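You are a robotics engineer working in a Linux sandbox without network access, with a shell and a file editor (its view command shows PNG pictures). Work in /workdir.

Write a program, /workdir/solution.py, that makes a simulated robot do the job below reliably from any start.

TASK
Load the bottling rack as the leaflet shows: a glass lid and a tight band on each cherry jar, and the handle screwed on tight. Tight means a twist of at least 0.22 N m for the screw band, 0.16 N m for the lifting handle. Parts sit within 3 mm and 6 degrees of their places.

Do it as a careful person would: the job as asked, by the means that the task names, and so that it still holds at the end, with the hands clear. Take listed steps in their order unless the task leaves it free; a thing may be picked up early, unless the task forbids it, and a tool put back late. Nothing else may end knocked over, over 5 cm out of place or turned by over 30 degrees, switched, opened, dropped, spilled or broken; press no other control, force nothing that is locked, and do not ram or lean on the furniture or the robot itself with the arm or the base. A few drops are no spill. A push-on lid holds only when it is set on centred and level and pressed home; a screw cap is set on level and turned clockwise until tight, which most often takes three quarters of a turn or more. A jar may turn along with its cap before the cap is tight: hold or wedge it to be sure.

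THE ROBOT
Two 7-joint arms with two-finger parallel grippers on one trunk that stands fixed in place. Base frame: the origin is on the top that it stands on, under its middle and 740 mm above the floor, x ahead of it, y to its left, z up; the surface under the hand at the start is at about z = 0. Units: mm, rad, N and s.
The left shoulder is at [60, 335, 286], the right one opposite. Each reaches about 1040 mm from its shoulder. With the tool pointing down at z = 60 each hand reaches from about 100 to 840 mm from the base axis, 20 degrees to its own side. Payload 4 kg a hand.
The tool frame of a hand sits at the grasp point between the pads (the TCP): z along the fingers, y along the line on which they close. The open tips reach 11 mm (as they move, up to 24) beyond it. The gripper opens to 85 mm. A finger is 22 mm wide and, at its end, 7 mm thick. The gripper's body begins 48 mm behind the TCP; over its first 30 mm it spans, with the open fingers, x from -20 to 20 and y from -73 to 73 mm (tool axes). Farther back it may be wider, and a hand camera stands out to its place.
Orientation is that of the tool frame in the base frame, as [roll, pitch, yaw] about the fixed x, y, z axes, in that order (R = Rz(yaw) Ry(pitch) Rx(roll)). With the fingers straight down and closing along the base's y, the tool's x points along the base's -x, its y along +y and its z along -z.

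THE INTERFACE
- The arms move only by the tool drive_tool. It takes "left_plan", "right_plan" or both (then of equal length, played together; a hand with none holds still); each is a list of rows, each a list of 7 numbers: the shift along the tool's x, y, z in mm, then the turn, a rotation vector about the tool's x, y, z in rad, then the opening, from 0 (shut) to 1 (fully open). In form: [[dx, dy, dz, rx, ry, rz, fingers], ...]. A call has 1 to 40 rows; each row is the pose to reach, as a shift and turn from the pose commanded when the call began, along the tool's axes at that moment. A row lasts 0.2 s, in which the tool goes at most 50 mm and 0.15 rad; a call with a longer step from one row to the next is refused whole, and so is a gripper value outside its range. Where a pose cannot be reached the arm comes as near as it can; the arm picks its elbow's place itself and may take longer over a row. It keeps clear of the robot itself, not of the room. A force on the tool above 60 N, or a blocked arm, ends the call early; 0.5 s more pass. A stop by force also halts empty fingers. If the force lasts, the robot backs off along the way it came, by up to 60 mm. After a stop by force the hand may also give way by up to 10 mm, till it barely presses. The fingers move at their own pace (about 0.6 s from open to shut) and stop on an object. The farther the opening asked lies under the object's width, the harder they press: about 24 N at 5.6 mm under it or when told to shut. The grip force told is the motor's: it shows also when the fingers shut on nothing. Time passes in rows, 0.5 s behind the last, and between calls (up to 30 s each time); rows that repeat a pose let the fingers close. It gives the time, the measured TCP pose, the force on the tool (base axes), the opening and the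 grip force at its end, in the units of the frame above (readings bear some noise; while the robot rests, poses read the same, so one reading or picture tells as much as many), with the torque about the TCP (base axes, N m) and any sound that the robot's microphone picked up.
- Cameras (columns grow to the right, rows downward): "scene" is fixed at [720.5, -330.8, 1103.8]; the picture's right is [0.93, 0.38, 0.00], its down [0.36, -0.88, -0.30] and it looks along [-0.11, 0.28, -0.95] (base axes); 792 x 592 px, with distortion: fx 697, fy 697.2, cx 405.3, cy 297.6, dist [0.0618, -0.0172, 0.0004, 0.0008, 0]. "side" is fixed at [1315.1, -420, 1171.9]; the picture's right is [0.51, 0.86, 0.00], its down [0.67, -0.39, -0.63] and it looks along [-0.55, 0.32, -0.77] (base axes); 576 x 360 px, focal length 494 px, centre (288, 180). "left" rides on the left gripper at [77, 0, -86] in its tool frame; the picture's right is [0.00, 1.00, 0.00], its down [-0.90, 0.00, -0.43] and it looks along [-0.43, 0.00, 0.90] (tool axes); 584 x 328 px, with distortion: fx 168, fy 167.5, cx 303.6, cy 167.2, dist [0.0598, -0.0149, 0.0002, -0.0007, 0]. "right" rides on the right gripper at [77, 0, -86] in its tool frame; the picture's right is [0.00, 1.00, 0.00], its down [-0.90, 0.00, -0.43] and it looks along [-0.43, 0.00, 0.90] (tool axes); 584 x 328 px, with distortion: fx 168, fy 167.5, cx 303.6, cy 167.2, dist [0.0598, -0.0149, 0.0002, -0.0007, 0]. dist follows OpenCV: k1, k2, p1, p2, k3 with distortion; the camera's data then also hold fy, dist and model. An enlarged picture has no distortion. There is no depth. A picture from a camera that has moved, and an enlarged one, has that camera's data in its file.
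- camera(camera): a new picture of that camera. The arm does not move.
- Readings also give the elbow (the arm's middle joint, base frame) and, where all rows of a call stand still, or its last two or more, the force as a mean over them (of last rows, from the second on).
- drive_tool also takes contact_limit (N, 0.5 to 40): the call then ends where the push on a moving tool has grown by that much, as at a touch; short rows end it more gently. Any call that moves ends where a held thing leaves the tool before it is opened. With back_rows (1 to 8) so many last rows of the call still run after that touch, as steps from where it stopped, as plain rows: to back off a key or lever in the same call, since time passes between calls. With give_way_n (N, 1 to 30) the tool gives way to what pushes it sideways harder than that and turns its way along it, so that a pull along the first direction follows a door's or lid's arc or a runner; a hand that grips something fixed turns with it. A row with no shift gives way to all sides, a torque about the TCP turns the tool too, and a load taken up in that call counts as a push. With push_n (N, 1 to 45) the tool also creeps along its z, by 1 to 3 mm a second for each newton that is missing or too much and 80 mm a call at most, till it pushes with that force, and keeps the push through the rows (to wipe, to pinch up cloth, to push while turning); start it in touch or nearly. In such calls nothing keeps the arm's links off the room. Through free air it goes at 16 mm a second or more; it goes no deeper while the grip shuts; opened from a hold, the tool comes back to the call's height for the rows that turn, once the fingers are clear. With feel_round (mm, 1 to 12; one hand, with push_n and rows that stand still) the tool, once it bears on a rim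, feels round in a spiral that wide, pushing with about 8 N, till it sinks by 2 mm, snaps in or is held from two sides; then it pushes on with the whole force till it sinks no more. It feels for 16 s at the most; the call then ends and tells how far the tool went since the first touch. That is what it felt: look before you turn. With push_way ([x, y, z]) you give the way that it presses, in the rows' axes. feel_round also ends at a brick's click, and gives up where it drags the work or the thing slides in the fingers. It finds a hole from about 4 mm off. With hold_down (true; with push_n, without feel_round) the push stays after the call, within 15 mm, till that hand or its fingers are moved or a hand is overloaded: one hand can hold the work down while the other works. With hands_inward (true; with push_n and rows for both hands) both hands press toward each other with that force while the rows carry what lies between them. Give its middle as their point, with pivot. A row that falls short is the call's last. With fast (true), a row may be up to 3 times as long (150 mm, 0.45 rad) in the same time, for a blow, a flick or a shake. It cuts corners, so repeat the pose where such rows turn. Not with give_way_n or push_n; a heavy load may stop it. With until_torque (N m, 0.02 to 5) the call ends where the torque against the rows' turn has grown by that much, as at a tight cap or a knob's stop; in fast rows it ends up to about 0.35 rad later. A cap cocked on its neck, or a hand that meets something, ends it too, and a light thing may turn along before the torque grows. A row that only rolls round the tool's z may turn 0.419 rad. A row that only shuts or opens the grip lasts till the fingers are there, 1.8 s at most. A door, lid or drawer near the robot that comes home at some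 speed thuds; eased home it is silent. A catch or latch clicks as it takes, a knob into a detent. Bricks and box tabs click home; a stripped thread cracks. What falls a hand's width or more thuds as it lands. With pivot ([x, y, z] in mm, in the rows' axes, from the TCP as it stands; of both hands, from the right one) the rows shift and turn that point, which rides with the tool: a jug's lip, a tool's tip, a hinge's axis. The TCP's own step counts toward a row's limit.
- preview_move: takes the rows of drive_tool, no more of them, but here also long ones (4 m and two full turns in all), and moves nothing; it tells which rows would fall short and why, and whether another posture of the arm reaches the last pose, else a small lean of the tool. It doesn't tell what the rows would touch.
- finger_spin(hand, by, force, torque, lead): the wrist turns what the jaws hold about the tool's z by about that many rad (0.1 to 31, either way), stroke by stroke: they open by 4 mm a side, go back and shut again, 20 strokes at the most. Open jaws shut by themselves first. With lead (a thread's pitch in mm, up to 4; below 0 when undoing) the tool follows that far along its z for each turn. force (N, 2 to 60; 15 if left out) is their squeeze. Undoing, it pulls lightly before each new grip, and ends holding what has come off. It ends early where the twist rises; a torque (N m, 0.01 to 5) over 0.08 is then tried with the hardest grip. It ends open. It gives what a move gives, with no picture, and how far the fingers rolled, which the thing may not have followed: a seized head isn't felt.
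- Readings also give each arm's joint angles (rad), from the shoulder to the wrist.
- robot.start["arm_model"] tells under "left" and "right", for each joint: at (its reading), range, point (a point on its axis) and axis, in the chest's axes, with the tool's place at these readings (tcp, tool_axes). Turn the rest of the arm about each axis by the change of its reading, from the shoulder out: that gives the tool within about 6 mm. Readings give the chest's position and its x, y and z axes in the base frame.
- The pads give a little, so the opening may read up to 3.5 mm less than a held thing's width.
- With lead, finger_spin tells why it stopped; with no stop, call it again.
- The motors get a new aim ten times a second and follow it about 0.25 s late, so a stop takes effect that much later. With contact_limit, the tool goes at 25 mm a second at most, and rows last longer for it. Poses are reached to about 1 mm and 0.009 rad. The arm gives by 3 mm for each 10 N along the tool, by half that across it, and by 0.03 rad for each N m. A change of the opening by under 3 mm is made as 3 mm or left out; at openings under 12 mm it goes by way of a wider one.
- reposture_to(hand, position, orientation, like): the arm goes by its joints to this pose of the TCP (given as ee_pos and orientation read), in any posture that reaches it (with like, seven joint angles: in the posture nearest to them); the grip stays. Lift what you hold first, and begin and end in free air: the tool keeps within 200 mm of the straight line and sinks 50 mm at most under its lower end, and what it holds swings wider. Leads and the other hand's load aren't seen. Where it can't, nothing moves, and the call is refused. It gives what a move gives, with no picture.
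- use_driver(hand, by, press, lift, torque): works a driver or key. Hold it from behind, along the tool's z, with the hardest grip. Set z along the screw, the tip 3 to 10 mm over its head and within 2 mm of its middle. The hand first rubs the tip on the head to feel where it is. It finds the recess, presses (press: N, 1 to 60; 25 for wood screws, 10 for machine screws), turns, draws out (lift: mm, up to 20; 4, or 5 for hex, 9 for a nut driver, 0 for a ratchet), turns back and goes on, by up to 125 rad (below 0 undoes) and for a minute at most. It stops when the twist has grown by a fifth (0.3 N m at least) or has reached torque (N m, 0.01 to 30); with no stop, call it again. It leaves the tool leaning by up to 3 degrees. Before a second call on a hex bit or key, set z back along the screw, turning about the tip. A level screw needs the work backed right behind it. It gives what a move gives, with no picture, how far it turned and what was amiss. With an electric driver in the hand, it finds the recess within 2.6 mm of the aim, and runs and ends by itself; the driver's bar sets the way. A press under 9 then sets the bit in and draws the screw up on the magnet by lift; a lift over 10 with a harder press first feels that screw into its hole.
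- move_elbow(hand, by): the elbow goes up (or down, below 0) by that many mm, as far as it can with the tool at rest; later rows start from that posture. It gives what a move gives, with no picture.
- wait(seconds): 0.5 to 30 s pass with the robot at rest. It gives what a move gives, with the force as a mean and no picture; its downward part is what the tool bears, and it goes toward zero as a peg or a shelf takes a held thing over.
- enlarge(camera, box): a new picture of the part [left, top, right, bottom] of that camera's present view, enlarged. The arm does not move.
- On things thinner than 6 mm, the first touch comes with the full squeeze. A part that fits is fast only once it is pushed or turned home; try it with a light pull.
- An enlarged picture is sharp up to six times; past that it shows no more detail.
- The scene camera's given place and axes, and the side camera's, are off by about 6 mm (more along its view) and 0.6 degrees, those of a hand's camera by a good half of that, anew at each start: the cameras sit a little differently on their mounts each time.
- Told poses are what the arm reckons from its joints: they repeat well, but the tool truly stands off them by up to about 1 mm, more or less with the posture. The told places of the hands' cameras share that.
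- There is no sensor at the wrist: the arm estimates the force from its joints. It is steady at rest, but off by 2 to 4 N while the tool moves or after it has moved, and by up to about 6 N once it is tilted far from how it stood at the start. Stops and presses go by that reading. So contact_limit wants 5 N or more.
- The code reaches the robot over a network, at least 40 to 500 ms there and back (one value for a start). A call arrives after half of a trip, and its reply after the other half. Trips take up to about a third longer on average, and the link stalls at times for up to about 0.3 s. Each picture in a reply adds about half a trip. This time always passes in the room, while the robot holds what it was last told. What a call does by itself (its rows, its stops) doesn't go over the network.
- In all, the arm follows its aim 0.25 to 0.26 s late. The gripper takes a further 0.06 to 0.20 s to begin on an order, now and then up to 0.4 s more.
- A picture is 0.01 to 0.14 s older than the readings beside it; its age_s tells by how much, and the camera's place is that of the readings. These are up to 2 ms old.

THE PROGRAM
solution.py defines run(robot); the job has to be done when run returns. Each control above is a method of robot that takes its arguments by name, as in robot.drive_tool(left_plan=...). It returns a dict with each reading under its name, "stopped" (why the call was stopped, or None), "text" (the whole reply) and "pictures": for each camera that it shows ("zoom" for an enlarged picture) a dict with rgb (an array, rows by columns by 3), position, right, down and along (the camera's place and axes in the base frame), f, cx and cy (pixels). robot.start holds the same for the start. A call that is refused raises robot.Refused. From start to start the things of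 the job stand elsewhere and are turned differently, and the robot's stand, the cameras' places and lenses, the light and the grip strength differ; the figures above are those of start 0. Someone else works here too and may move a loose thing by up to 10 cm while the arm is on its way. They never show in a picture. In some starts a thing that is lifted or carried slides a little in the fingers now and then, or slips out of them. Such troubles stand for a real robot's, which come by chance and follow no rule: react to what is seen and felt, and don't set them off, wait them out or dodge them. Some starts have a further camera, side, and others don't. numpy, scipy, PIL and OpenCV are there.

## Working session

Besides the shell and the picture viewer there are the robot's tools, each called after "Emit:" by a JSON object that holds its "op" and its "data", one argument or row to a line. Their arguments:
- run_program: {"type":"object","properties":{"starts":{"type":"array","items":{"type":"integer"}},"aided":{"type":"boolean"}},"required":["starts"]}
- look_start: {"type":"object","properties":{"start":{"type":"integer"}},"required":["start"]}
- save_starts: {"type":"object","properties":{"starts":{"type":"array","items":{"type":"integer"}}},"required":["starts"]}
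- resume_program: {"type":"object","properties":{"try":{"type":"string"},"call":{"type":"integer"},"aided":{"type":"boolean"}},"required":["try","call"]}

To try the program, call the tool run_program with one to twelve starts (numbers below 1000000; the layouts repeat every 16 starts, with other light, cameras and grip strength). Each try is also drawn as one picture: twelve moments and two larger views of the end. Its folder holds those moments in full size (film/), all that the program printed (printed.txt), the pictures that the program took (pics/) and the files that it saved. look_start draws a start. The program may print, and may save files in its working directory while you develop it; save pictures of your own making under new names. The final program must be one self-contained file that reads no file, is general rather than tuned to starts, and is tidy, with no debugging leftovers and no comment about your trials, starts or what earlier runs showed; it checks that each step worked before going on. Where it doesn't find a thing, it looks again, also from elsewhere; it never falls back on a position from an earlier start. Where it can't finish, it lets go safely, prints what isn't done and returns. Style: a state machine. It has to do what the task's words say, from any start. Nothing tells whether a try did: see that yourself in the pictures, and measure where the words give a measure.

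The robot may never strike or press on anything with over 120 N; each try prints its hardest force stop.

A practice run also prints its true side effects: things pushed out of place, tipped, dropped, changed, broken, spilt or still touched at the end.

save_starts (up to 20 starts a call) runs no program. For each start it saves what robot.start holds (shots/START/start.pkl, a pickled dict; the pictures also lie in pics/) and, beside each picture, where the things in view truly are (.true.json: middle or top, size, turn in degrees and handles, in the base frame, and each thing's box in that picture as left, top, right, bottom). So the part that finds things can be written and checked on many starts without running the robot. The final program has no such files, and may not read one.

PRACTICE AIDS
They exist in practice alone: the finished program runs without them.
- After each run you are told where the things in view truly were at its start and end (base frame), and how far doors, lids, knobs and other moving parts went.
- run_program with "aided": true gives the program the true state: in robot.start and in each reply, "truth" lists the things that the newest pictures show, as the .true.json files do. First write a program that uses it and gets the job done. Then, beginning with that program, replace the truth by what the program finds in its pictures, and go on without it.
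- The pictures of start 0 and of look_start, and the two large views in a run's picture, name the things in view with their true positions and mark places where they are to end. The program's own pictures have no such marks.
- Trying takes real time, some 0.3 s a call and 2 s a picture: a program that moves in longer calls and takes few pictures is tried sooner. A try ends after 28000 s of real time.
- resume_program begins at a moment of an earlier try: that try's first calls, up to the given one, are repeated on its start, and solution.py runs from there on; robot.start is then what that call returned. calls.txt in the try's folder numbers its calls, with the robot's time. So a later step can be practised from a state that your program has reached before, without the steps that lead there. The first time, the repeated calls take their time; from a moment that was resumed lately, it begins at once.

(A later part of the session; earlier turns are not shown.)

```bash
cd /workdir; cat src/e_job.py
```

```text
# ------------------------------------------------------------------------------- the job

class State(Enum):
    SURVEY = auto()
    SEARCH = auto()
    CHOOSE = auto()
    APPROACH = auto()
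    GRASP = auto()
    CARRY = auto()
    SET_ASIDE = auto()
    SET_IN = auto()
    SCREW = auto()
    RETAKE = auto()
    TIGHTEN = auto()
    LET_GO = auto()
    RECOVER = auto()
    FINISH = auto()


class Job:
    """The state machine: each state is a method that gives the next state."""
    LIMITS = {"steps": 450, "setbacks": 24, "dead ends": 3, "wide searches": 6, "retakes": 3}

    def __init__(self, robot):
        self.link = Link(robot)
        self.arms = [Arm(self.link, side) for side in ("right", "left")]
        self.world = World()
        self.planner = Planner(self.world, self.arms)
        self.eyes = Eyes(self.link, self.arms, self.world)
        self.plan = None
        self.at_work = False    # the hand is down at a thing
        self.holding = False    # and carries it
        self.in_doubt = False   # things may have moved since the last survey
        self.slack = None       # the place of a band or handle that is set on but not yet tight
        self.count = Counter()

    def run(self):
        state = State.SURVEY
        while state is not State.FINISH:
            try:
                state = getattr(self, state.name.lower())()
            except Setback as setback:
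                print(f"{state.name.lower()}: {setback}")
                self.count["setbacks"] += 1
                state = State.RECOVER
            self.count["steps"] += 1
            if any(self.count[name] > limit for name, limit in self.LIMITS.items()):
                state = State.FINISH
        self.finish()

    # Moves of an empty hand.

    def go(self, arm, goal, opening=None):
        """Take the empty hand to a pose."""
        path, _ = self.planner.travel(arm, arm.joints, goal, self.planner.terrain())
        if path is None:
            raise Setback(f"the {arm.side} arm has no way to its next pose")
        arm.move(path, opening=opening)

    def park(self, arm):
        """Take an empty hand aside and bring its arm into the rest posture."""
        if arm.resting:
            return
        pose, terrain = arm.pose, self.planner.terrain()
        inward = arm.shoulder[:2] + (pose[:2, 3] - arm.shoulder[:2]) * 400 / norm(
            pose[:2, 3] - arm.shoulder[:2])
        for goal in (arm.rest, upright((*inward, arm.rest[2, 3]), heading(pose)) @ FLIP):
            path, _ = self.planner.travel(arm, arm.joints, goal, terrain)
            if path and arm.can_follow(path):
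                arm.move(path, opening=FULL_OPENING)
                break
        else:
            arm.move([shift(z=max(0, arm.rest[2, 3] - pose[2, 3])) @ pose])
        if not arm.resting:
            arm.reset_posture()

    def take_turn(self, arm):
        """Clear the table for one arm."""
        for other in self.arms:
            if other is not arm or arm.cramped:
                self.park(other)

    def views(self, arm, point, stations):
        """Take the hand in turn to those stations round a point that it can reach.

        A station is a heading from the arm's own, a height and a level offset in tool axes."""
        bearing = np.arctan2(*(point[:2] - arm.shoulder[:2])[::-1])
        for angle, height, *offset in stations:
            path = self.planner.way_to_view(
                arm, upright((*point[:2], height), bearing + angle) @ FLIP @ shift(*offset))
            if path:
                arm.move(path, opening=FULL_OPENING)
                yield

    def calibrate(self, arm):
        """Find how the hand's camera sits, from views of the rack all round."""
        stations = (-1.9, 130, -25, 35), (0, 230, -25), (0, 120, -25), (1.9, 130, -25, -35)
        self.eyes.calibrate(arm, self.views(arm, self.world.rack.pose[:3, 3], stations))

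    def examine(self, kind, point):
        """Look closely for a part near a point, with the arm that gets there best."""
        height = max(point[2], Terrain(self.world.fitted()).height(point, 30)) + kind.height + 45
        over = shift(*point[:2], height) @ FLIP
        stations = (-1.1, height), (1.1, height), (0, height), (0, height + 40, 0, 70)
        for arm in sorted(self.arms, key=lambda arm: arm.strain(over) + arm.resting):
            if arm.strain(over) < np.inf:
                self.take_turn(arm)
                if not self.eyes.cameras[arm].calibrated:
                    self.calibrate(arm)
                if self.eyes.examine(arm, kind, point, self.views(arm, point, stations)):
                    return

    # Moves of the working hand.

    def grips(self):
        """Whether the fingers stand as wide as they should on the thing."""
        plan, width = self.plan, self.plan.arm.width
        return width > 4 and abs(width - plan.width + 0.5) < (9 if plan.place is None else 3.5)

    def check_hold(self):
        if not self.grips():
            raise Setback(f"the {self.plan.kind.name} is not in the fingers as it was taken")

    def close_in(self):
        """Feel forward to the grasp and shut the fingers."""
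        plan, arm = self.plan, self.plan.arm
        for _ in range(2):
            left = arm.feel_to(plan.grasp, 9)
            if left < 2:
                arm.grip(0)
                return self.check_hold()
        raise Setback(f"the fingers met something {left:.0f} mm before the grasp")

    def lower(self, beyond):
        """Lower the held thing till it bears; gives how high it then stands over its goal."""
        plan = self.plan
        for limit in (8, 8, 12):
            proud = plan.arm.feel_to(shift(z=-beyond) @ plan.release, limit) - beyond
            if proud < 2:
                break
        return proud

    def aim(self):
        """Look how the part sits in the hand and where its seat is, and hover over that."""
        plan, arm, kind = self.plan, self.plan.arm, self.plan.kind
        for _ in range(3):
            hold = self.eyes.look_in_hand(arm, kind, plan.hold)
            if hold is None:
                raise Setback(f"the {kind.name} doesn't sit in the fingers as it should")
            held = Thing(kind, arm.pose @ inv(hold))
            plan.hold = hold
            plan.goal = turned_like(kind, self.eyes.look_at_seat(arm, held, plan.place), held.pose)
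            error = inv(arm.pose) @ plan.hover
            arm.move([plan.hover], step=15)
            self.check_hold()
            if norm(error[:3, 3]) < 5 and tilt(error) < 0.06:
                return

    def regrip(self, depth):
        """Open, roll back as far as the wrist goes and take the part again, so far down."""
        plan, arm, kind = self.plan, self.plan.arm, self.plan.kind
        arm.grip(FULL_OPENING if kind is HANDLE else plan.width + PLAY)
        centred = plan.goal @ shift(z=-depth) @ plain_hold(kind, heading(inv(plan.goal) @ arm.pose))
        arm.move([centred])
        back = arm.room_to_roll(-1)
        if kind is HANDLE:
            back -= back % np.pi
        if back:
            arm.roll(-back)
        arm.move([centred @ turn(z=-back)])
        arm.grip(0)
        self.check_hold()

    def twist_band(self):
        """Turn a band on with the wrist's own strokes; gives whether it came tight."""
        arm = self.plan.arm
        for _ in range(3):
            reply = self.link.call("finger_spin", hand=arm.side, by=5.0, force=30, torque=0.33,
                                   lead=1.5)
            arm.opening = min(arm.width / FULL_OPENING, 1.0)
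            if "rose to the torque" in (reply["stopped"] or ""):
                return True
        return False

    def twist_handle(self):
        """Turn the handle on slowly up to its stop; gives whether it came tight."""
        arm = self.plan.arm
        for _ in range(20):
            if arm.room_to_roll(1) < 1.2:
                self.regrip(HANDLE.seat - HANDLE.home)
            idle = arm.twist
            _, stopped = arm.roll(min(arm.room_to_roll(1) - 0.3, 2), HANDLE.pitch, rate=0.07,
                                  until_torque=0.4)
            for _ in range(5 if stopped else 0):
                if arm.twist - idle > 0.5 and arm.twist > 0.45:
                    return True
                arm.roll(0.03)
        return False

    def free_hand(self):
        """Lower what the working hand holds till it bears, open and draw back."""
        plan, holding, self.holding = self.plan, self.holding, False
        if not self.at_work:
            return
        arm = plan.arm
        if holding and arm.width > 4:
            arm.feel_to(shift(z=-130) @ arm.pose, 8)
        if arm.width < plan.width + PLAY - 2:
            arm.grip(plan.width + PLAY)
        self.at_work = False
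        arm.move([plan.drawn_back(arm.pose)], step=25)

    # The states.

    def survey(self):
        """With both arms aside, find everything on the table."""
        for arm in self.arms:
            if self.world.rack is None and arm.pose[2, 3] < arm.rest[2, 3] - 40:
                arm.move([shift(z=arm.rest[2, 3] - arm.pose[2, 3]) @ arm.pose])
            self.park(arm)
        self.eyes.survey()
        self.in_doubt = False
        return State.CHOOSE if self.eyes.sees_all else State.SEARCH

    def search(self):
        """Look for what lacks with the hands: where it is likely, then all over the table."""
        eyes, world = self.eyes, self.world
        for kind in PARTS if eyes.rack_seen and self.count["setbacks"] else ():
            for point in eyes.clues(kind) if world.missing(kind) else ():
                if world.missing(kind):
                    self.examine(kind, point)
        self.count["wide searches"] += not eyes.sees_all
        for arm in self.arms:
            if arm.resting and not eyes.sees_all:
                eyes.search(arm)
        for arm, distance in itertools.product(self.arms, (300, 600)):
            if not eyes.sees_all:
                self.take_turn(arm)
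                for _ in self.views(arm, np.array([distance, arm.shoulder[1] / 3, 0]), [(0, 330)]):
                    eyes.search(arm)
        if not eyes.rack_seen:
            self.count["dead ends"] += 1
            raise Setback("the rack is not in sight")
        eyes.end_search()
        return State.CHOOSE

    def choose(self):
        """Plan the next move that the leaflet asks for."""
        world, planner, kind = self.world, self.planner, self.world.next_kind()
        self.plan = None
        if self.in_doubt:
            return State.SURVEY
        if self.slack is not None:
            return State.RETAKE
        if kind is None:
            return State.FINISH
        for arm in self.arms:
            if arm.cramped:
                self.park(arm)
        if not any(world.stacks) and not world.is_flat(world.rack.pose):
            self.plan = planner.staging(world.rack)
        for thing in planner.candidates(kind):
            self.plan = self.plan or planner.fitting(thing) or planner.staging(thing)
        if self.plan:
            return State.APPROACH
        self.count["dead ends"] += 1
        for thing in planner.candidates(kind):
            self.eyes.lose(thing)
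        raise Setback(f"no {kind.name} is in sight and in reach")

    def approach(self):
        """Go before the thing and look where exactly it is."""
        plan, arm, planner = self.plan, self.plan.arm, self.planner
        if not planner.has_the_table(arm):
            self.take_turn(arm)
            return State.CHOOSE
        if not self.eyes.cameras[arm].calibrated:
            self.calibrate(arm)
            return State.CHOOSE
        self.go(arm, plan.drawn_back(plan.grasp), opening=plan.width + PLAY)
        planned, was_flat = plan.grasp, tilt(plan.thing.pose) <= FLAT
        self.eyes.look_at(arm, plan.thing, 16)
        change = inv(planned) @ plan.grasp
        if (norm(change[:3, 3]) > 20 or tilt(change) > 0.2
                or was_flat != (tilt(plan.thing.pose) <= FLAT)
                or planner.hand_cost(plan, plan.grasp, planner.terrain(plan.thing)) == np.inf):
            return State.CHOOSE
        return State.GRASP

    def grasp(self):
        """Go close, look once more and take the thing."""
        plan, arm = self.plan, self.plan.arm
        self.at_work = True
        arm.move([plan.drawn_back(plan.grasp, 8)], step=25)
        planned = plan.grasp
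        self.eyes.look_at(arm, plan.thing, 4)
        if tilt(inv(planned) @ plan.grasp) > 0.3:
            raise Setback(f"the {plan.kind.name} doesn't lie as it seemed to")
        self.close_in()
        self.holding = True
        return State.CARRY

    def carry(self):
        """Lift the thing and take it over its goal."""
        plan, arm = self.plan, self.plan.arm
        path = self.planner.carry(plan, arm.joints, self.planner.terrain(plan.thing))
        if path is None:
            raise Setback(f"there is no way to carry the {plan.kind.name}")
        for leg in (path[:1], path[1:]):
            arm.move(leg, step=30)
            self.check_hold()
        return State.SET_ASIDE if plan.place is None else State.SET_IN

    def set_aside(self):
        """Lower the thing on its free spot."""
        plan, arm, planner = self.plan, self.plan.arm, self.planner
        hold = None if plan.kind is RACK else self.eyes.look_in_hand(arm, plan.kind, plan.hold)
        if hold is not None:
            seen = replace(plan, hold=hold)
            if planner.hand_cost(seen, seen.release, planner.terrain(plan.thing)) < np.inf:
                plan.hold = hold
                arm.move([plan.arrival], step=15)
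        self.lower(4 + plan.kind.sag)
        return State.LET_GO

    def set_in(self):
        """Lower the part into its seat, and make sure by feel that it went in."""
        plan, arm, kind = self.plan, self.plan.arm, self.plan.kind
        for _ in range(3):
            self.aim()
            proud = self.lower(5)
            self.check_hold()
            if -3.5 < proud < 2.5:
                self.holding = False
                self.world.loose.remove(plan.thing)
                self.world.stacks[plan.place].append(kind)
                return State.SCREW if kind.pitch else State.LET_GO
            print(f"the {kind.name} stands {proud:+.0f} mm from its seat")
            arm.move([plan.hover], step=15)
        raise Setback(f"the {kind.name} doesn't go into its seat")

    def screw(self):
        """Turn a band or the handle clockwise down its thread, stroke by stroke."""
        plan, arm, kind = self.plan, self.plan.arm, self.plan.kind
        self.slack, hold = plan.place, inv(plan.goal) @ arm.pose
        arm.move([plan.goal @ shift(z=-kind.pitch * angle / TAU) @ turn(z=-angle) @ hold
                  for angle in np.linspace(0, FIRST_TURN, 8)[1:]])
        turned, free_run = FIRST_TURN, (kind.seat - kind.home) / kind.pitch * TAU - 0.7
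        while turned < free_run:
            self.regrip(kind.pitch * turned / TAU)
            stroke = min(arm.room_to_roll(1), free_run - turned + 0.01)
            if stroke < 0.01:
                raise Setback("the wrist has no room to turn")
            turned += arm.roll(stroke, kind.pitch)[0]
        return State.TIGHTEN

    def retake(self):
        """Take hold again of a band or the handle that has not come tight."""
        world, place = self.world, self.slack
        kind = world.stacks[place][-1]
        thing = Thing(kind, world.seat(place, (kind.seat + kind.home) / 2))
        self.count["retakes"] += 1
        for _ in range(2):
            plan = self.plan = self.planner.retaking(thing, place)
            if plan is None:
                raise Setback(f"the {kind.name} can't be reached again")
            self.take_turn(plan.arm)
            self.go(plan.arm, plan.drawn_back(plan.grasp), opening=plan.width + PLAY)
            seen = self.eyes.seated(plan.arm, kind, place, play=10)
            if seen is None:
                self.slack = None
                self.eyes.lose_top(place)
                raise Setback(f"the {kind.name} is not on its thread")
            thing.pose = thing.pose @ turn(z=heading(turned_like(kind, seen, thing.pose))
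                                           - heading(thing.pose))
        plan.goal, self.at_work = world.seat(place, kind.seat), True
        plan.arm.move([plan.drawn_back(plan.grasp, 8)], step=25)
        self.close_in()
        return State.TIGHTEN

    def tighten(self):
        """Turn on till the twist has risen well over what counts as tight."""
        kind = self.plan.kind
        if not (self.twist_band() if kind is BAND else self.twist_handle()):
            raise Setback(f"the {kind.name} doesn't come tight")
        self.slack = None
        return State.LET_GO

    def let_go(self):
        """Open, draw back and look whether the thing stands as it should."""
        plan, arm, kind = self.plan, self.plan.arm, self.plan.kind
        pose = plan.thing.pose = arm.pose @ inv(plan.hold)
        self.holding = False
        self.free_hand()
        if plan.place is None:
            if tilt(plan.goal) < ON_ITS_SIDE - 0.1:
                point = middle(kind, pose)
                plan.thing.pose = upright((*point[:2], self.world.ground(point)), heading(pose))
            self.eyes.look_at(arm, plan.thing, 24)
            if kind is RACK:
                self.calibrate(arm)
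        elif self.eyes.seated(arm, kind, plan.place) is None:
            if not kind.pitch:
                self.eyes.lose_top(plan.place)
                raise Setback(f"the {kind.name} doesn't sit in its place")
            print(f"the {kind.name} at place {plan.place + 1} is tight, but may sit askew")
        return State.CHOOSE

    def recover(self):
        """Take back what is held, free the hand and look at everything anew."""
        plan, self.in_doubt = self.plan, True
        if plan is None:
            return State.SURVEY
        if self.holding:
            plan.arm.grip(0)
        if self.holding and plan.arm.width > 4 and plan.place is not None:
            if not self.grips():
                plan.hold = shift(z=plan.kind.sag) @ plan.hold
            plan.goal, plan.place = plan.thing.pose, None
            return State.CARRY
        if self.at_work:
            self.planner.failed.append(plan.grasp)
        if self.holding:
            point = middle(plan.kind, plan.arm.pose @ inv(plan.hold))
            level = self.planner.terrain(plan.thing).height(point, 0)
            plan.thing.pose = upright((*point[:2], level), heading(plan.thing.pose))
        self.eyes.lose(plan.thing)
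        self.free_hand()
        self.plan = None
        return State.SURVEY

    def finish(self):
        """Leave the hands empty and clear, and tell how far the job got."""
        for step in (self.free_hand, *(partial(self.park, arm) for arm in self.arms)):
            try:
                step()
            except Setback as setback:
                print(f"finish: {setback}")
        fitted = Counter(kind for stack in self.world.stacks for kind in stack)
        lacking = [f"{kind.count - fitted[kind]} x {kind.name} not fitted" for kind in PARTS
                   if fitted[kind] < kind.count]
        if self.slack is not None:
            lacking.append(f"the {self.world.stacks[self.slack][-1].name} is not tight")
        print("Not done: " + "; ".join(lacking) if lacking else "The rack is loaded.")


def run(robot):
    Job(robot).run()
```

```bash
cd /workdir; cat src/b_eyes.py
```

```text
# ------------------------------------------------------------------------------- cameras

def told_pose(data):
    axes = np.column_stack([data[axis] for axis in ("right", "down", "along")])
    return shift(*data["position"]) @ turn(*rotation_vector(axes))


class Camera:
    """The scene camera, or the one that rides on an arm."""

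    def __init__(self, link, arms, arm=None):
        self.link, self.arms, self.arm = link, arms, arm
        self.name = arm.side if arm else "scene"
        self.lens = link.robot.start["pictures"][self.name]
        self.size = np.array(self.lens["rgb"].shape[1::-1])
        self.mount = Mount(inv(self.carrier) @ told_pose(self.lens))
        self.calibrated = False

    @property
    def carrier(self):
        return self.arm.pose if self.arm else shift()

    def screens(self):
        """The parts of the robot that may be in the way."""
        solids = [solid for arm in self.arms if arm is not self.arm for solid in arm.solids()]
        solids.append(np.r_[ring(50, 0, 8), ring(50, 330, 8)])
        if self.arm:
            boxes = hand_boxes(self.arm.width)[:6]
            solids += [carried(self.arm.pose, corners(*box)) for box in boxes]
        return [planes(solid, 1.0) for solid in solids]

    def enlarged(self, centre, share):
        """A picture of a share of the view round a pixel."""
        half = self.size * np.clip(share, 1 / 6, 1) / 2
        centre = np.clip(centre, half, self.size - half)
        box = np.rint(np.r_[centre - half, centre + half]).astype(int).tolist()
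        data = self.link.call("enlarge", camera=self.name, box=box)["pictures"]["zoom"]
        return Picture.of(data, self.carrier, self.mount, self.screens())

    def close_up(self, point, radius):
        """A picture of what lies within a radius of a point."""
        local = carried(inv(self.carrier @ self.mount.pose), point)
        ray, lens = local[:2] / max(local[2], 1), self.lens
        bend = np.polyval([*lens.get("dist", (0, 0))[1::-1], 1], min(ray @ ray, 2.5))
        return self.enlarged(lens["f"] * bend * ray + (lens["cx"], lens["cy"]),
                             2 * radius * lens["f"] / max(local[2], 1) / self.size[1])

    def overview(self):
        """A sharp, levelled picture of the whole view."""
        return Picture.levelled([self.enlarged(self.size * spot, 0.38)
                                 for spot in itertools.product((0, 0.5, 1), repeat=2)], 2 / 3)


class Eyes:
    """Takes pictures and keeps the belief about the world up to date."""

    def __init__(self, link, arms, world):
        self.world, self.finder = world, Finder(world)
        self.scene = Camera(link, arms)
        self.cameras = {arm: Camera(link, arms, arm) for arm in arms}
        self.overview = None
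        self.rack_seen = False
        self.lost = []      # parts that are no longer where they were last believed to be

    @property
    def sees_all(self):
        return self.rack_seen and self.world.leaflet and not self.world.lacks_parts

    def lose(self, thing):
        if thing in self.world.loose:
            self.world.loose.remove(thing)
            self.lost.append(thing)

    def lose_top(self, place):
        kind = self.world.stacks[place].pop()
        self.lost.append(Thing(kind, self.world.seat(place, kind.home)))

    def survey(self):
        """Find the things with the scene camera, or see whether they are still in their places."""
        world, known = self.world, self.world.rack is not None
        picture = self.overview = self.scene.overview()
        self.rack_seen = False
        picture = self.read(picture)
        if self.rack_seen and not known:
            self.finder.add_parts(picture)
        elif self.rack_seen:
            for thing in list(world.loose):
                if self.finder.near(picture, thing, 4)[0] < 0.8 * SURE[thing.kind]:
                    self.lose(thing)
            for place, stack in enumerate(world.stacks):
                if stack == [JAR, LID] and self.finder.is_open(picture, place):
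                    self.lose_top(place)

    def search(self, arm):
        """Look for what is lacking in all that a hand's camera shows."""
        picture = self.read(self.cameras[arm].overview())
        if self.rack_seen:
            self.finder.add_parts(picture)

    def end_search(self):
        """Take the scene camera's word for what still lacks, and forget the losses made good."""
        world = self.world
        if self.lost:
            self.finder.add_parts(self.overview.behind([world.leaflet] if world.leaflet else []))
        self.lost = [thing for thing in self.lost if world.missing(thing.kind)]

    def read(self, picture):
        """Find the leaflet, the board and the rack in a levelled picture, as far as they lack.

        Gives the picture with the leaflet for a screen."""
        world = self.world

        def sure(kind, score, pose):
            return Thing(kind, pose) if score > SURE[kind] else None

        if not world.leaflet:
            world.leaflet = sure(LEAFLET, *find_leaflet(picture.reduced(3).blanked()))
        picture = picture.behind([world.leaflet] if world.leaflet else [])
        if not world.board:
            world.board = sure(BOARD, *find_board(picture.reduced(3).blanked()))
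        if world.board and not self.rack_seen:
            rack = sure(RACK, *self.finder.rack(picture))
            if rack:
                world.rack, self.rack_seen = rack, True
        return picture

    def clues(self, kind):
        """Points near which a lacking part may lie, the likeliest first."""
        world = self.world
        picture = self.overview.behind([world.leaflet] if world.leaflet else [])
        clues = [(score, middle(kind, pose))
                 for score, pose in self.finder.sightings(picture, kind, fallen=True)]
        poses = [thing.pose for thing in self.lost[::-1] if thing.kind is kind]
        points = [pose[:3, 3] + UP * min(kind.height / 2, 30)
                  for pose in poses + [world.seat(STUD, 15)]]
        clues += [(0 if kind is JAR else SURE[kind] + 0.1, point) for point in points]
        return [point for _, point in spread(clues, lambda clue: -clue[0], 7,
                                             lambda a, b: norm(a[1] - b[1]) < 22)]

    def examine(self, arm, kind, point, views):
        """Look for a part that may lie anyhow near a point, or sit on the rack.

        Gives whether there were the two views that this takes."""
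        world, radius = self.world, extent(Thing(kind, shift())) + SCATTER[kind]
        pictures = [self.cameras[arm].close_up(point, radius) for _ in itertools.islice(views, 2)]
        if len(pictures) < 2:
            return False
        score, pose = self.finder.fallen(pictures, kind, point)
        homes = [] if kind.pitch or score < 0.8 * SURE_ANYHOW[kind] or tilt(pose) > 0.1 else [
            place for place in world.places_for(kind)
            if norm((world.seat(place, kind.home) - pose)[:3, 3]) < 6]
        if homes and self.seated(arm, kind, homes[0]) is not None:
            world.stacks[homes[0]].append(kind)
        elif score > SURE_ANYHOW[kind]:
            world.loose.append(Thing(kind, pose))
        return True

    def view(self, arm, point, radius, without=None):
        """A close-up with the things round about for screens, but for one."""
        things = [thing for thing in self.world.things() if thing is not without]
        return self.cameras[arm].close_up(point, radius).behind(
            thing for thing in things if apart(thing.pose, shift(*point)) < thing.kind.radius + 150)

    def calibrate(self, arm, views):
        """Fit the hand's camera and the rack to pictures from several views of the rack."""
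        world, camera = self.world, self.cameras[arm]
        pictures = [camera.close_up(middle(RACK, world.rack.pose), 120).behind(world.loose)
                    for _ in views]
        if len(pictures) < 2:
            raise Setback(f"the {arm.side} arm gets no good views of the rack")
        rack, mount = Thing(RACK, world.rack.pose, world.load()), camera.mount.pose
        rack.pose = self.finder.near(pictures[len(pictures) // 2], rack, 22)[1]
        leaning = not world.is_flat(rack.pose)
        for reach in (12, 3, 2):
            rack.pose = world.settled(rack.pose, leaning)
            sightings = [Sighting(picture, rack) for picture in pictures]
            adjust(sightings, [
                Freedom(camera.mount, (4, 4, 5, 0.005, 0.005, 0.0004), inv(mount) @ shift(*mount[:3, 3])),
                Freedom(rack, (10, 10, 0.01, 0.05, 0.05, 0.1) if leaning else LEVEL)], reach)
        if min(sighting.match() for sighting in sightings) < 0.7:
            camera.mount.pose = mount
            raise Setback(f"the {arm.side} hand's camera doesn't find the rack")
        camera.calibrated = True
        if not self.scene.calibrated:
            self.align_scene(rack)
        world.rack.pose = rack.pose

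    def align_scene(self, rack):
        """Correct the scene camera by where the rack truly is, and read its overview again."""
        world, picture = self.world, self.overview
        told, offset = picture.pose, shift(*(rack.pose - world.rack.pose)[:2, 3])
        picture.mount.pose = inv(picture.carrier) @ offset @ told
        world.board.pose = offset @ world.board.pose
        small = picture.behind(world.things()).reduced(2)
        for reach in (8, 2):
            adjust([Sighting(picture.behind(world.loose), rack),
                    Sighting(replace(small, rgb=greyness(small.rgb)), world.board)],
                   [Freedom(picture.mount, (3, 3, 10, 0.003, 0.003, 0.007)),
                    Freedom(world.board, LEVEL)], reach)
        self.scene.mount.pose = picture.pose @ inv(told) @ self.scene.mount.pose
        self.scene.calibrated = True
        for thing in world.loose + [world.leaflet] * bool(world.leaflet):
            thing.pose = offset @ thing.pose
            score, pose = (0, None) if thing is world.leaflet else self.finder.near(picture, thing, 6)
            if score > SURE[thing.kind]:
                thing.pose = pose

    def look_at(self, arm, thing, reach):
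        """Correct the pose of a thing before the hand; it keeps the side that it turns to it."""
        kind = thing.kind
        picture = self.view(arm, middle(kind, thing.pose), extent(thing) + reach / 2, without=thing)
        score, pose = self.finder.near(picture, thing, reach)
        if score < (0.8 if tilt(pose) < TOPPLED else 0.55) * SURE[kind]:
            raise Setback(f"the {kind.name} is not where it was")
        thing.pose = turned_like(kind, pose, thing.pose)

    def look_in_hand(self, arm, kind, hold):
        """The tool's pose in the frame of the thing that it holds, or None."""
        expected = arm.pose @ inv(hold)
        picture = self.cameras[arm].close_up(carried(expected, (0, 0, 0.55 * kind.height)),
                                             extent(Thing(kind, expected)) - 6)
        score, pose = find_in_hand(picture, kind, arm.pose, hold)
        return inv(turned_like(kind, pose, expected)) @ arm.pose if score > 0.25 else None

    def look_at_seat(self, arm, held, place):
        """Where the held part is to be set on: in the rack, or on the jar as it stands there."""
        world, kind = self.world, held.kind
        picture = self.cameras[arm].close_up(world.seat(place, 0.7 * kind.seat)[:3, 3], 100)
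        picture = picture.behind([held])
        rack = Thing(RACK, world.rack.pose, world.load())
        _, rack.pose = slid_over(picture, rack, grid(9, 1.5), 1.2)
        match, pose = fitted([picture], rack, (3, 3, 0.01, 0.0001, 0.0001, 0.05), shift(), 2)
        if match < 0.55:
            raise Setback("the rack is not where it was")
        world.rack.pose = pose
        if kind not in (LID, BAND):
            return world.seat(place, kind.seat)
        jar = Thing(JAR, world.seat(place, JAR.home), tuple(
            Thing(part, shift(z=part.home - JAR.home)) for part in world.stacks[place][1:]))
        match, pose = fitted([picture.behind(world.fitted(but=place))], jar,
                             (0.5, 0.5, 0.01, 0.0001, 0.0001, 0.02), shift(), 1.5)
        if match < 0.25:
            while world.stacks[place]:
                self.lose_top(place)
            raise Setback("the jar is not in its pocket")
        return pose @ shift(z=kind.seat - JAR.home)

    def seated(self, arm, kind, place, play=3.5):
        """The pose of a part that sits squarely at a place of the rack, or None."""
        home = self.world.seat(place, kind.home)
        picture = self.cameras[arm].close_up(middle(kind, home), 75)
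        score, pose = self.finder.seated(picture, kind, place)
        error = inv(home) @ pose
        sits = score > SURE[kind] + 0.1 and norm(error[:3, 3]) < play and tilt(error) < 0.1
        return pose if sits else None
```

```bash
cd /workdir; cat src/b_find.py; cat dev/sum.py dev/trace.py
```

```text
# ------------------------------------------------------------------------------- finding things

PROPPED = {JAR: (0.17, 0.35), LID: (0.2, 0.4, 0.6), BAND: (0.2, 0.4), RACK: (0.07,)}
LEVEL = (6, 6, 0.01, 0.0001, 0.0001, 0.2)   # the freedom of a thing that lies flat,
LOOSE = (4, 4, 0.5, 0.1, 0.1, 0.2)          # of one that may lean
FREE = (4, 4, 6, 0.15, 0.15, 0.2)           # and of one that may lie anyhow
SURE = {JAR: 0.6, LID: 0.35, BAND: 0.9, HANDLE: 0.62, RACK: 1.0, BOARD: 0.5, LEAFLET: 0.45}
SURE_ANYHOW = {JAR: 0.52, LID: 0.7, BAND: 0.75, HANDLE: 0.62}
SCATTER = {JAR: 35, LID: 35, BAND: 35, HANDLE: 70}  # how far round a clue a part is looked for


def middle(kind, pose):
    return carried(pose, (0, 0, kind.height / 2))


def extent(thing):
    """The radius of the view that a thing needs."""
    return max(thing.kind.radius, thing.kind.height / 2) + (75 if thing.load else 25)


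def level_frame(kind, pose):
    """Level axes through a thing's middle, in its own frame."""
    return inv(pose) @ shift(*middle(kind, pose))


def lies_square(pose):
    return abs(wrapped(tilt(pose), np.pi)) < 0.01


def turned_like(kind, pose, model):
    """Of the poses in which a thing looks the same, the one that is nearest to a model."""
    angle = heading(inv(pose) @ model)
    return pose @ turn(z=angle - (0 if kind.round else wrapped(angle, TAU / kind.sides)))


def grid(reach, step):
    """Level shifts within a square."""
    row = step * np.arange(-(reach // step), reach // step + 1)
    return corners(row, row, (0,))


@lru_cache(None)
def underside(kind):
    """Points on which a thing may rest."""
    return {JAR: np.r_[GLASS, hexagon(25, 0), ring(21.5, 72)], HANDLE: np.r_[BAR, SOCKET],
            LID: lathed((8, 0), (16.5, 0), (21.5, 6), (21.5, 14)), BAND: SKIRT,
            RACK: corners((-70, 70), (-70, 70), (0,))}[kind]


def grounded(kind, pose):
    """A pose moved so that the thing rests on level ground with its middle over the origin."""
    return shift(*-middle(kind, pose)[:2], -carried(pose, underside(kind))[:, 2].min()) @ pose


@lru_cache(None)
def stances(kind):
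    """The poses in which a thing may stand on level ground or lean on the board's edge."""
    rolls = {JAR: np.arange(-4, 4) * TAU / 24, HANDLE: np.arange(-9, 9) * TAU / 36,
             RACK: np.arange(-4, 5) * 0.06}.get(kind, (0,))
    leans = [np.zeros(3)] + [way for angle in PROPPED.get(kind, ())
                             for way in ring(angle, 0, max(int(30 * angle) + 1, 6))]
    poses = [turn(*way) @ turn(z=roll) for way in leans for roll in rolls]
    return [grounded(kind, pose) for pose in poses + [FLIP] * kind.round]


@lru_cache(None)
def attitudes(kind):
    """Poses that cover all the ways in which a part may lie, with its middle at the origin."""
    step, rolls = {JAR: (np.pi / 12, 4), HANDLE: (np.pi / 18, 6)}.get(kind, (np.pi / 18, 1))
    return [turn(z=way) @ turn(x=angle) @ turn(z=roll) @ shift(z=-kind.height / 2)
            for angle in np.arange(0, np.pi + 0.01 if kind.round else 2, step)
            for way in np.linspace(0, TAU, int(TAU * abs(np.sin(angle)) / step) + 2)[1:]
            for roll in np.arange(rolls) * TAU / 12]


def best_of(findings, count=None):
    """The best of pairs of a score and a pose, or a list of so many best ones."""
    ranked = sorted(findings, key=lambda finding: -finding[0])
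    return ranked[:count] if count else ranked[0] if ranked else (0.0, None)


def find_leaflet(picture):
    """The leaflet is the largest patch of print in a levelled picture."""
    front, guesses = np.cross(PAGE[1] - PAGE[0], LEAFLET_SLOPE), []
    for row, column in peaks(blurred(print_density(picture.rgb), 40), 1, 10):
        spot = picture.point(complex(column, row), LEAFLET.height / 2)
        for angle in np.arange(0, TAU, 0.06):
            pose = shift(*spot[:2]) @ turn(z=angle) @ shift(y=-PAGE[:, 1].mean())
            if (carried(inv(pose), picture.eye) - PAGE[0]) @ front > 0:
                guesses.append(slid_over(picture, Thing(LEAFLET, pose), grid(120, 6), 6))
    return best_of([fitted([picture], Thing(LEAFLET, pose), LEVEL, shift(), 12)
                    for _, pose in best_of(guesses, 6)])


def find_board(picture):
    """The board is less yellow than what lies round it in a levelled picture."""
    grey = replace(picture, rgb=greyness(picture.rgb))
    small, findings = grey.reduced(2), []
    for pose in likenesses(small, BOARD, [turn(z=a) for a in np.arange(0, np.pi, 0.03)], 20):
        lines = carried(pose, dashes(rectangle(BOARD_HALF, BOARD.height), 8))
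        across = 10 * np.cross(lines[:, 1] - lines[:, 0], UP)
        inner, outer = lines[:, 0] - across, lines[:, 0] + across
        shown = small.shows(inner) & small.shows(outer)
        inner, outer = (sampled(small.rgb, small.pixels(side))[0, :, 0] for side in (inner, outer))
        steps = np.clip((inner / (outer + 1) - 1) / 0.17, 0, 1)
        findings.append((steps @ shown / np.sqrt(len(lines) * max(shown.sum(), 1)), pose))
    return best_of([(score, fitted([grey], Thing(BOARD, pose), LEVEL, shift(), 8)[1])
                    for score, pose in best_of(findings, 1)])


def find_in_hand(picture, kind, tool, hold):
    """The match and pose of a held thing, which may have slid or swung between the pads."""
    pads, expected = tool @ shift(z=finger_reach(kind.width) - 8), tool @ inv(hold)
    grip = carried(inv(expected), pads[:3, 3])

    def discounted(score, pose):
        slide = carried(pose, grip) - pads[:3, 3]
        unlikely = (0.03 * norm(slide[:2]) + 0.01 * abs(slide[2]) + 0.03 * max(slide[2], 0)
                    + 0.7 * tilt(inv(expected) @ pose))
        return score / (1 + unlikely), pose

    creeps = corners(np.arange(-3, 3.1, 0.6), (0,), (0,)) @ tool[:3, :3].T
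    sags = np.arange(-1.5, max(kind.sag + 4, 14), 0.75)
    creeps = (creeps - np.outer(sags, UP)[:, None]).reshape(-1, 3)
    slides = corners(np.arange(-9, 9.1, 0.9), (0,), np.arange(-3, sags[-1], 1.2)) @ tool[:3, :3].T
    guesses = []
    for roll in (0, TAU / 6) if kind is JAR else (0,):
        thing = Thing(kind, expected @ turn(z=roll))
        guesses += [slid_over(picture, thing, part, 0.4)
                    for part in np.array_split(creeps, len(sags) // 5)]
        guesses += [slid_over(picture, Thing(kind, pads @ turn(y=swing) @ inv(pads) @ thing.pose),
                              slides, 0.5) for swing in np.arange(-0.45, 0.46, 0.03)]
    spread = (0.7, 0.3, 0.5, 0.03 if kind is HANDLE else 0.005, 0.015, 0.01)
    return best_of([discounted(*fitted([picture], Thing(kind, pose), spread, inv(pose) @ pads, 0.6))
                    for _, pose in best_of([discounted(*guess) for guess in guesses], 6)])


def wrong_side(picture, kind, pose):
    """How much speaks against the side that a lid shows: its seal looks paler through the glass."""
    if kind is not LID:
        return 0.0
    colours = [sampled(picture.rgb, picture.pixels(carried(pose, ring(radius, 7.5, 24))))[0] + 1
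               for radius in (19.2, 8)]
    seal, glass = (np.median(np.log(colour[:, 0] / colour[:, 2])) for colour in colours)
    return np.clip((seal - glass - 0.7) * np.sign(carried(inv(pose), picture.eye)[2]), 0, 0.4)


def tumbled(first, second, kind, point, shifts, blur):
    """Likely poses of a part that lies anyhow, at one of the shifts from a point."""
    guesses = []
    for score, pose in best_of([slid_over(first, Thing(kind, shift(*point) @ way), shifts, blur)
                                for way in attitudes(kind)], 60):
        ray = middle(kind, pose) - first.eye
        depths = np.outer(np.arange(-36, 37, 3), ray / norm(ray))[:, None] + grid(2, 2)
        more, pose = slid_over(second, Thing(kind, pose), depths.reshape(-1, 3), blur)
        guesses.append((score + more, pose))
    return [pose for _, pose in best_of(guesses, 14)]


class Finder:
    """Finds things that rest on the table, the board or the rack."""

    def __init__(self, world):
        self.world = world

    def doubt(self, kind, pose):
        """How much speaks against a thing resting in a pose: it sinks in, floats or would tip."""
        world, points = self.world, carried(pose, underside(kind))
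        if TOPPLED < tilt(pose) < np.pi - TOPPLED or (
                kind is not RACK and world.rack and world.inside_rack(points).max() > 0):
            return 0.05
        sunk = (world.ground(points, -4) - points[:, 2]).max()
        afloat = (points[:, 2] - world.ground(points, 4)).min()
        doubt = 0.02 * np.clip(max(sunk, afloat) - 1.5, 0, 10)
        if lies_square(pose):
            return doubt
        straddles = world.ground(points, 4).max() > world.ground(points, -4).min()
        return doubt + (0.03 if straddles else 0.2)

    def score(self, pictures, thing):
        """How much speaks for a thing in its pose."""
        sightings = [Sighting(picture, thing) for picture in pictures]
        return np.mean([sighting.match() + sighting.closure()
                        - wrong_side(sighting.picture, thing.kind, thing.pose)
                        for sighting in sightings]) - self.doubt(thing.kind, thing.pose)

    def levels(self, point, reach, square):
        """The heights of the ground on which a thing near a point may rest."""
        inside = self.world.inside_board(point)
        if not square:
            return [0.0] if inside < 45 else [BOARD.height]
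        return [0.0] * int(inside < reach - 8) + [BOARD.height] * int(inside > -reach - 8)

    def near(self, picture, guess, reach):
        """The score and pose of the likeliest thing of a guess's kind within reach of it."""
        kind, point = guess.kind, middle(guess.kind, guess.pose)
        picture = picture.round_about(point, extent(guess) + reach)
        at_edge = abs(self.world.inside_board(point)) < kind.radius + reach + 10
        pixel, shifts, lying, propped = picture.pixels(point), grid(reach, 2.0), [], []
        for stance in stances(kind):
            square = lies_square(stance)
            for level in self.levels(point, reach, square) if square or at_edge else ():
                spot = picture.point(pixel, level + middle(kind, stance)[2])
                pose = upright((*spot[:2], level), heading(guess.pose)) @ stance
                score, pose = slid_over(picture, replace(guess, pose=pose), shifts, 1.2)
                (lying if square else propped).append((score - self.doubt(kind, pose) / 2, pose))
        loose = best_of(lying, 2) + best_of(propped, 5) + [slid_over(picture, guess, shifts, 1.2)]
        findings = [fitted([picture], replace(guess, pose=pose), spread, level_frame(kind, pose), 2)
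                    for guesses, spread in ((best_of(lying, 4), LEVEL), (loose, LOOSE))
                    for _, pose in guesses]
        _, pose = best_of([(match - self.doubt(kind, pose) - wrong_side(picture, kind, pose), pose)
                           for match, pose in findings])
        return self.score([picture], replace(guess, pose=pose)), pose

    def anyhow(self, pictures, kind, point, reach):
        """The score and pose of a part not yet known that lies anyhow near a point in two views."""
        world, things = self.world, self.world.things()
        known = [middle(kind, thing.pose) for thing in things if thing.kind is kind]
        screened = [picture.behind(things) for picture in pictures]
        standing = Thing(kind, shift(*point[:2], point[2] - kind.height / 2))
        guesses = [self.near(picture, standing, 20)[1] for picture in screened]
        guesses += [world.seat(place, kind.home) for place in world.places_for(kind)
                    if apart(world.seat(place, 0), standing.pose) < 2 * reach]
        for first, second in itertools.permutations(pictures):
            shifts = grid(reach, max(reach / 20, 2.5))
            for other in (other for other in known if abs(other[2] - point[2]) < 40):
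                taken = first.point(first.pixels(other), point[2])
                shifts = shifts[norm(point + shifts - taken, axis=1) > 20]
            if len(shifts):
                guesses += tumbled(first, second, kind, point, shifts, max(reach / 28, 1.8))

        def best(poses):
            return best_of([(self.score(screened, Thing(kind, pose)), pose) for pose in poses if all(
                norm(middle(kind, pose) - other) > 0.6 * kind.height for other in known)])

        score, free = best(fitted(screened, Thing(kind, pose), FREE, level_frame(kind, pose), 4)[1]
                           for pose in guesses)
        if free is None:
            return score, free
        return best([free] + [self.near(picture, Thing(kind, free), 6)[1] for picture in screened])

    def fallen(self, pictures, kind, point):
        """The score and pose of a lost part near a clue; a doubtful find is looked at again."""
        score, pose = self.anyhow(pictures, kind, point, SCATTER[kind])
        if 0.65 < score / SURE_ANYHOW[kind] < 1.4:
            return best_of([(score, pose), self.anyhow(pictures, kind, middle(kind, pose), 20)])
        return score, pose

    def rack(self, picture):
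        """The score and pose of the rack in a levelled picture; it keeps its front."""
        known, findings = self.world.rack, []
        turns = [turn(z=angle) for angle in np.arange(0, np.pi, 0.12)]
        guesses = [shift(z=BOARD.height) @ pose @ turn(z=quarter) for quarter in (0, np.pi / 2)
                   for pose in likenesses(picture.reduced(6).blanked(), RACK, turns, 2)]
        for pose in guesses + ([known.pose] if known else []):
            if known and np.cos(heading(pose) - heading(known.pose)) < 0:
                pose = pose @ turn(z=np.pi)
            findings.append(self.near(picture, Thing(RACK, pose, self.world.load()), 12))
        return best_of(findings)

    def seated(self, picture, kind, place):
        """The score and pose of a part that may sit at a place of the rack."""
        world = self.world
        home = Thing(kind, world.seat(place, kind.home))
        picture = picture.round_about(middle(kind, home.pose), extent(home))
        picture = picture.behind(world.fitted(but=place))
        rolls = {JAR: (0, TAU / 6), HANDLE: np.arange(-9, 9) * TAU / 36}.get(kind, (0,))
        _, pose = best_of([slid_over(picture, Thing(kind, home.pose @ turn(z=roll)), grid(3, 1), 0.8)
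                           for roll in rolls])
        match, pose = fitted([picture], Thing(kind, pose), (2, 2, 1, 0.02, 0.02, 0.05), shift(), 1.5)
        return match + Sighting(picture, Thing(kind, pose)).closure(), pose

    def is_open(self, picture, place):
        """Whether the cherries show in the mouth of the jar at a place."""
        world = self.world
        mouth = carried(world.seat(place, LID.home + 6), np.r_[ring(5, 0), ring(11, 0)])
        inside = carried(world.seat(place, JAR.home + 60), np.r_[ring(3, 0), ring(7, 0)])
        red = redness(sampled(picture.rgb, picture.pixels(inside))).mean()
        return picture.shows(mouth).mean() > 0.8 and red > 0.5

    def sightings(self, picture, kind, fallen=False):
        """Scores and poses of what looks like a part not yet known in a levelled picture."""
        world = self.world
        view = picture.behind(world.fitted() + world.loose)
        small = view.reduced(3).blanked()
        if kind is JAR:
            tops = peaks(blurred(redness(small.rgb), 7) - 0.1, 8, 10)
            poses = [shift(*small.point(complex(column, row), 50)[:2]) for row, column in tops]
        elif kind is HANDLE:
            poses = likenesses(small, kind, stances(kind), 40, sides=6)
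        else:
            poses = likenesses(small, kind, [shift()], 16, sides=6)
        if fallen and kind.pitch:
            on_its_side = grounded(kind, turn(x=np.pi / 2))
            poses += likenesses(small, kind, [turn(z=way) @ on_its_side
                                              for way in np.arange(0, TAU, 0.13)], 10, sides=6)
        return best_of([self.near(view, Thing(kind, shift(z=BOARD.height) @ pose), 10)
                        for pose in poses if world.inside_board(pose[:3, 3]) > -300
                        and (fallen or world.inside_rack(pose[:3, 3]) < -5)], 50)

    def add_parts(self, picture):
        """Add the parts that a levelled picture shows to the loose things, as far as they lack."""
        world = self.world
        for kind in (JAR, BAND, LID, HANDLE):
            for score, pose in self.sightings(picture, kind) if world.missing(kind) else ():
                if score > SURE[kind] and world.missing(kind) and all(
                        norm(middle(kind, pose) - middle(other.kind, other.pose)) > 25
                        for other in world.loose):
                    world.loose.append(Thing(kind, pose))
"""Summary of runs: usage sum.py NNN [maxlines] [starts...]"""
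import sys, glob, re
for d in sorted(glob.glob(f'/workdir/runs/{sys.argv[1]}_start*'), key=lambda d: int(d.split('start')[1])):
    if sys.argv[3:] and d.split('start')[1] not in sys.argv[3:]: continue
    L = open(d + '/log.txt').read().split('\n')
    print('==', d.split('_')[-1], L[-2][:6], 'moves', sum('] grasp' in l for l in L), 'staged', sum('] set_aside' in l for l in L), 'examined', sum('~ examine' in l for l in L), '|', L[-3][:110])
    n = 0
    for i, l in enumerate(L[:-3]):
        m = re.search(r'slid \[(.*?)\] (\d+)', l); e = re.search(r'err \[(.*?)\]', l)
        odd = (l and not l.startswith(('[', '    ~', '    |', '    * ')) or '~ held' in l and 'FAILED' in l or re.search(r'placed #\d+ False', l) or '~ search' in l or 'NO LEAF' in l or '~ examine' in l
               or l.startswith('    |') and not re.search('rolled|rose to the torque|torque against|torque grew|fall short|left the tool', l)
               or m and (max(abs(float(x)) for x in m[1].split()) > 4 or int(m[2]) > 5) or e and max(abs(float(x)) for x in e[1].split()) > 2.5
               or '] choose' in l and 'None' in l and int(re.search(r'tilt (\d+)', l)[1]) > 35)
        l = re.sub(r' +', ' ', l.strip()).replace('; the commanded pose is now the measured one', '').replace('the right arm was stopped: stopped in', '').replace('the left arm was stopped: stopped in', '').replace('. ', ' ').replace('[ ', '[')
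        if odd and n < int((sys.argv + [8])[2]): print(' ', i + 1, l[:130]); n += 1

# ---- development only: tracing
import builtins, time as _time, traceback
_LOG = []; _T0 = _time.time()
def print(*a):
    if not _LOG: _LOG.append(open('log.txt', 'w'))
    builtins.print(*a, file=_LOG[0], flush=True)
def _traced(name):
    f = getattr(Job, name)
    def g(self, *a, **k):
        c = _time.process_time(); t = self.link.readings['t']
        if _time.time() - _T0 > 9000 and name != 'finish':
            print('WALL CLOCK'); return State.FINISH
        try:
            return f(self, *a, **k)
        finally:
            p = self.plan
            s = ''
            if p and name == 'choose':
                s = '%s %s at %s tilt %.0f -> %s %s pitch %.0f cost %.1f' % (p.arm.side, p.kind.name, p.thing.pose[:3, 3].round(), np.degrees(tilt(p.thing.pose)), p.place, p.goal[:3, 3].round(), np.degrees(tilt(p.hold @ FLIP)), p.cost)
            elif p: s = 'z %.1f w %.1f F %s Tz %.2f q %s' % (p.arm.pose[2, 3], p.arm.width, p.arm.reading('wrist_force').round(), p.arm.twist, p.arm.joints.round(1))
            print('[%.0f +%.0f cpu %.1f] %s' % (t, self.link.readings['t'] - t, _time.process_time() - c, name), s)
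    setattr(Job, name, g)
for _s in State:
    _traced(_s.name.lower())
_call = Link.call
def _logged(self, name, **k):
    r = _call(self, name, **k)
    for l in r.get('text', '').split('\n'):
        if l.startswith('sound') or 'thud' in l or 'crack' in l or 'click' in l or 'out of reach' in l or (name == 'preview_move' and 'short' in l) or l.startswith('fingers rolled'):
            print('    |', name, l[:200])
    if r.get('stopped') and 'as much as was asked' not in r['stopped']: print('    |', name, 'stopped:', r['stopped'])
    if 'truth' in r: _watch(self, r['truth'])
    return r
_seen = {}
def _watch(link, truth):
    tools = [np.array(link.readings[s + '_ee_pos']) for s in ('left', 'right')]
    for t in truth:
        old = _seen.get(t['name'], [])
        c = np.array(t['centre'])
        if _seen.get('init') and min([norm(c - o) for o in old] + [999]) > 6 and min(norm(c - p) for p in tools) > 75:
            print('    * t %.0f' % link.readings['t'], t['name'], 'now at', t['centre'], 'tilt', t['tilt'], 'tools', [p.round() for p in tools])
        _seen.setdefault(t['name'], []).append(c) if min([norm(c - o) for o in old] + [999]) > 1 else None
    _seen['init'] = True
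Link.call = _logged
_run = run
def run(robot):
    np.set_printoptions(suppress=True, linewidth=200)
    try:
        _run(robot)
    except Exception:
        print(traceback.format_exc()); builtins.print('CRASH')
    builtins.print(open('log.txt').read().strip().split('\n')[-2][:100])
```

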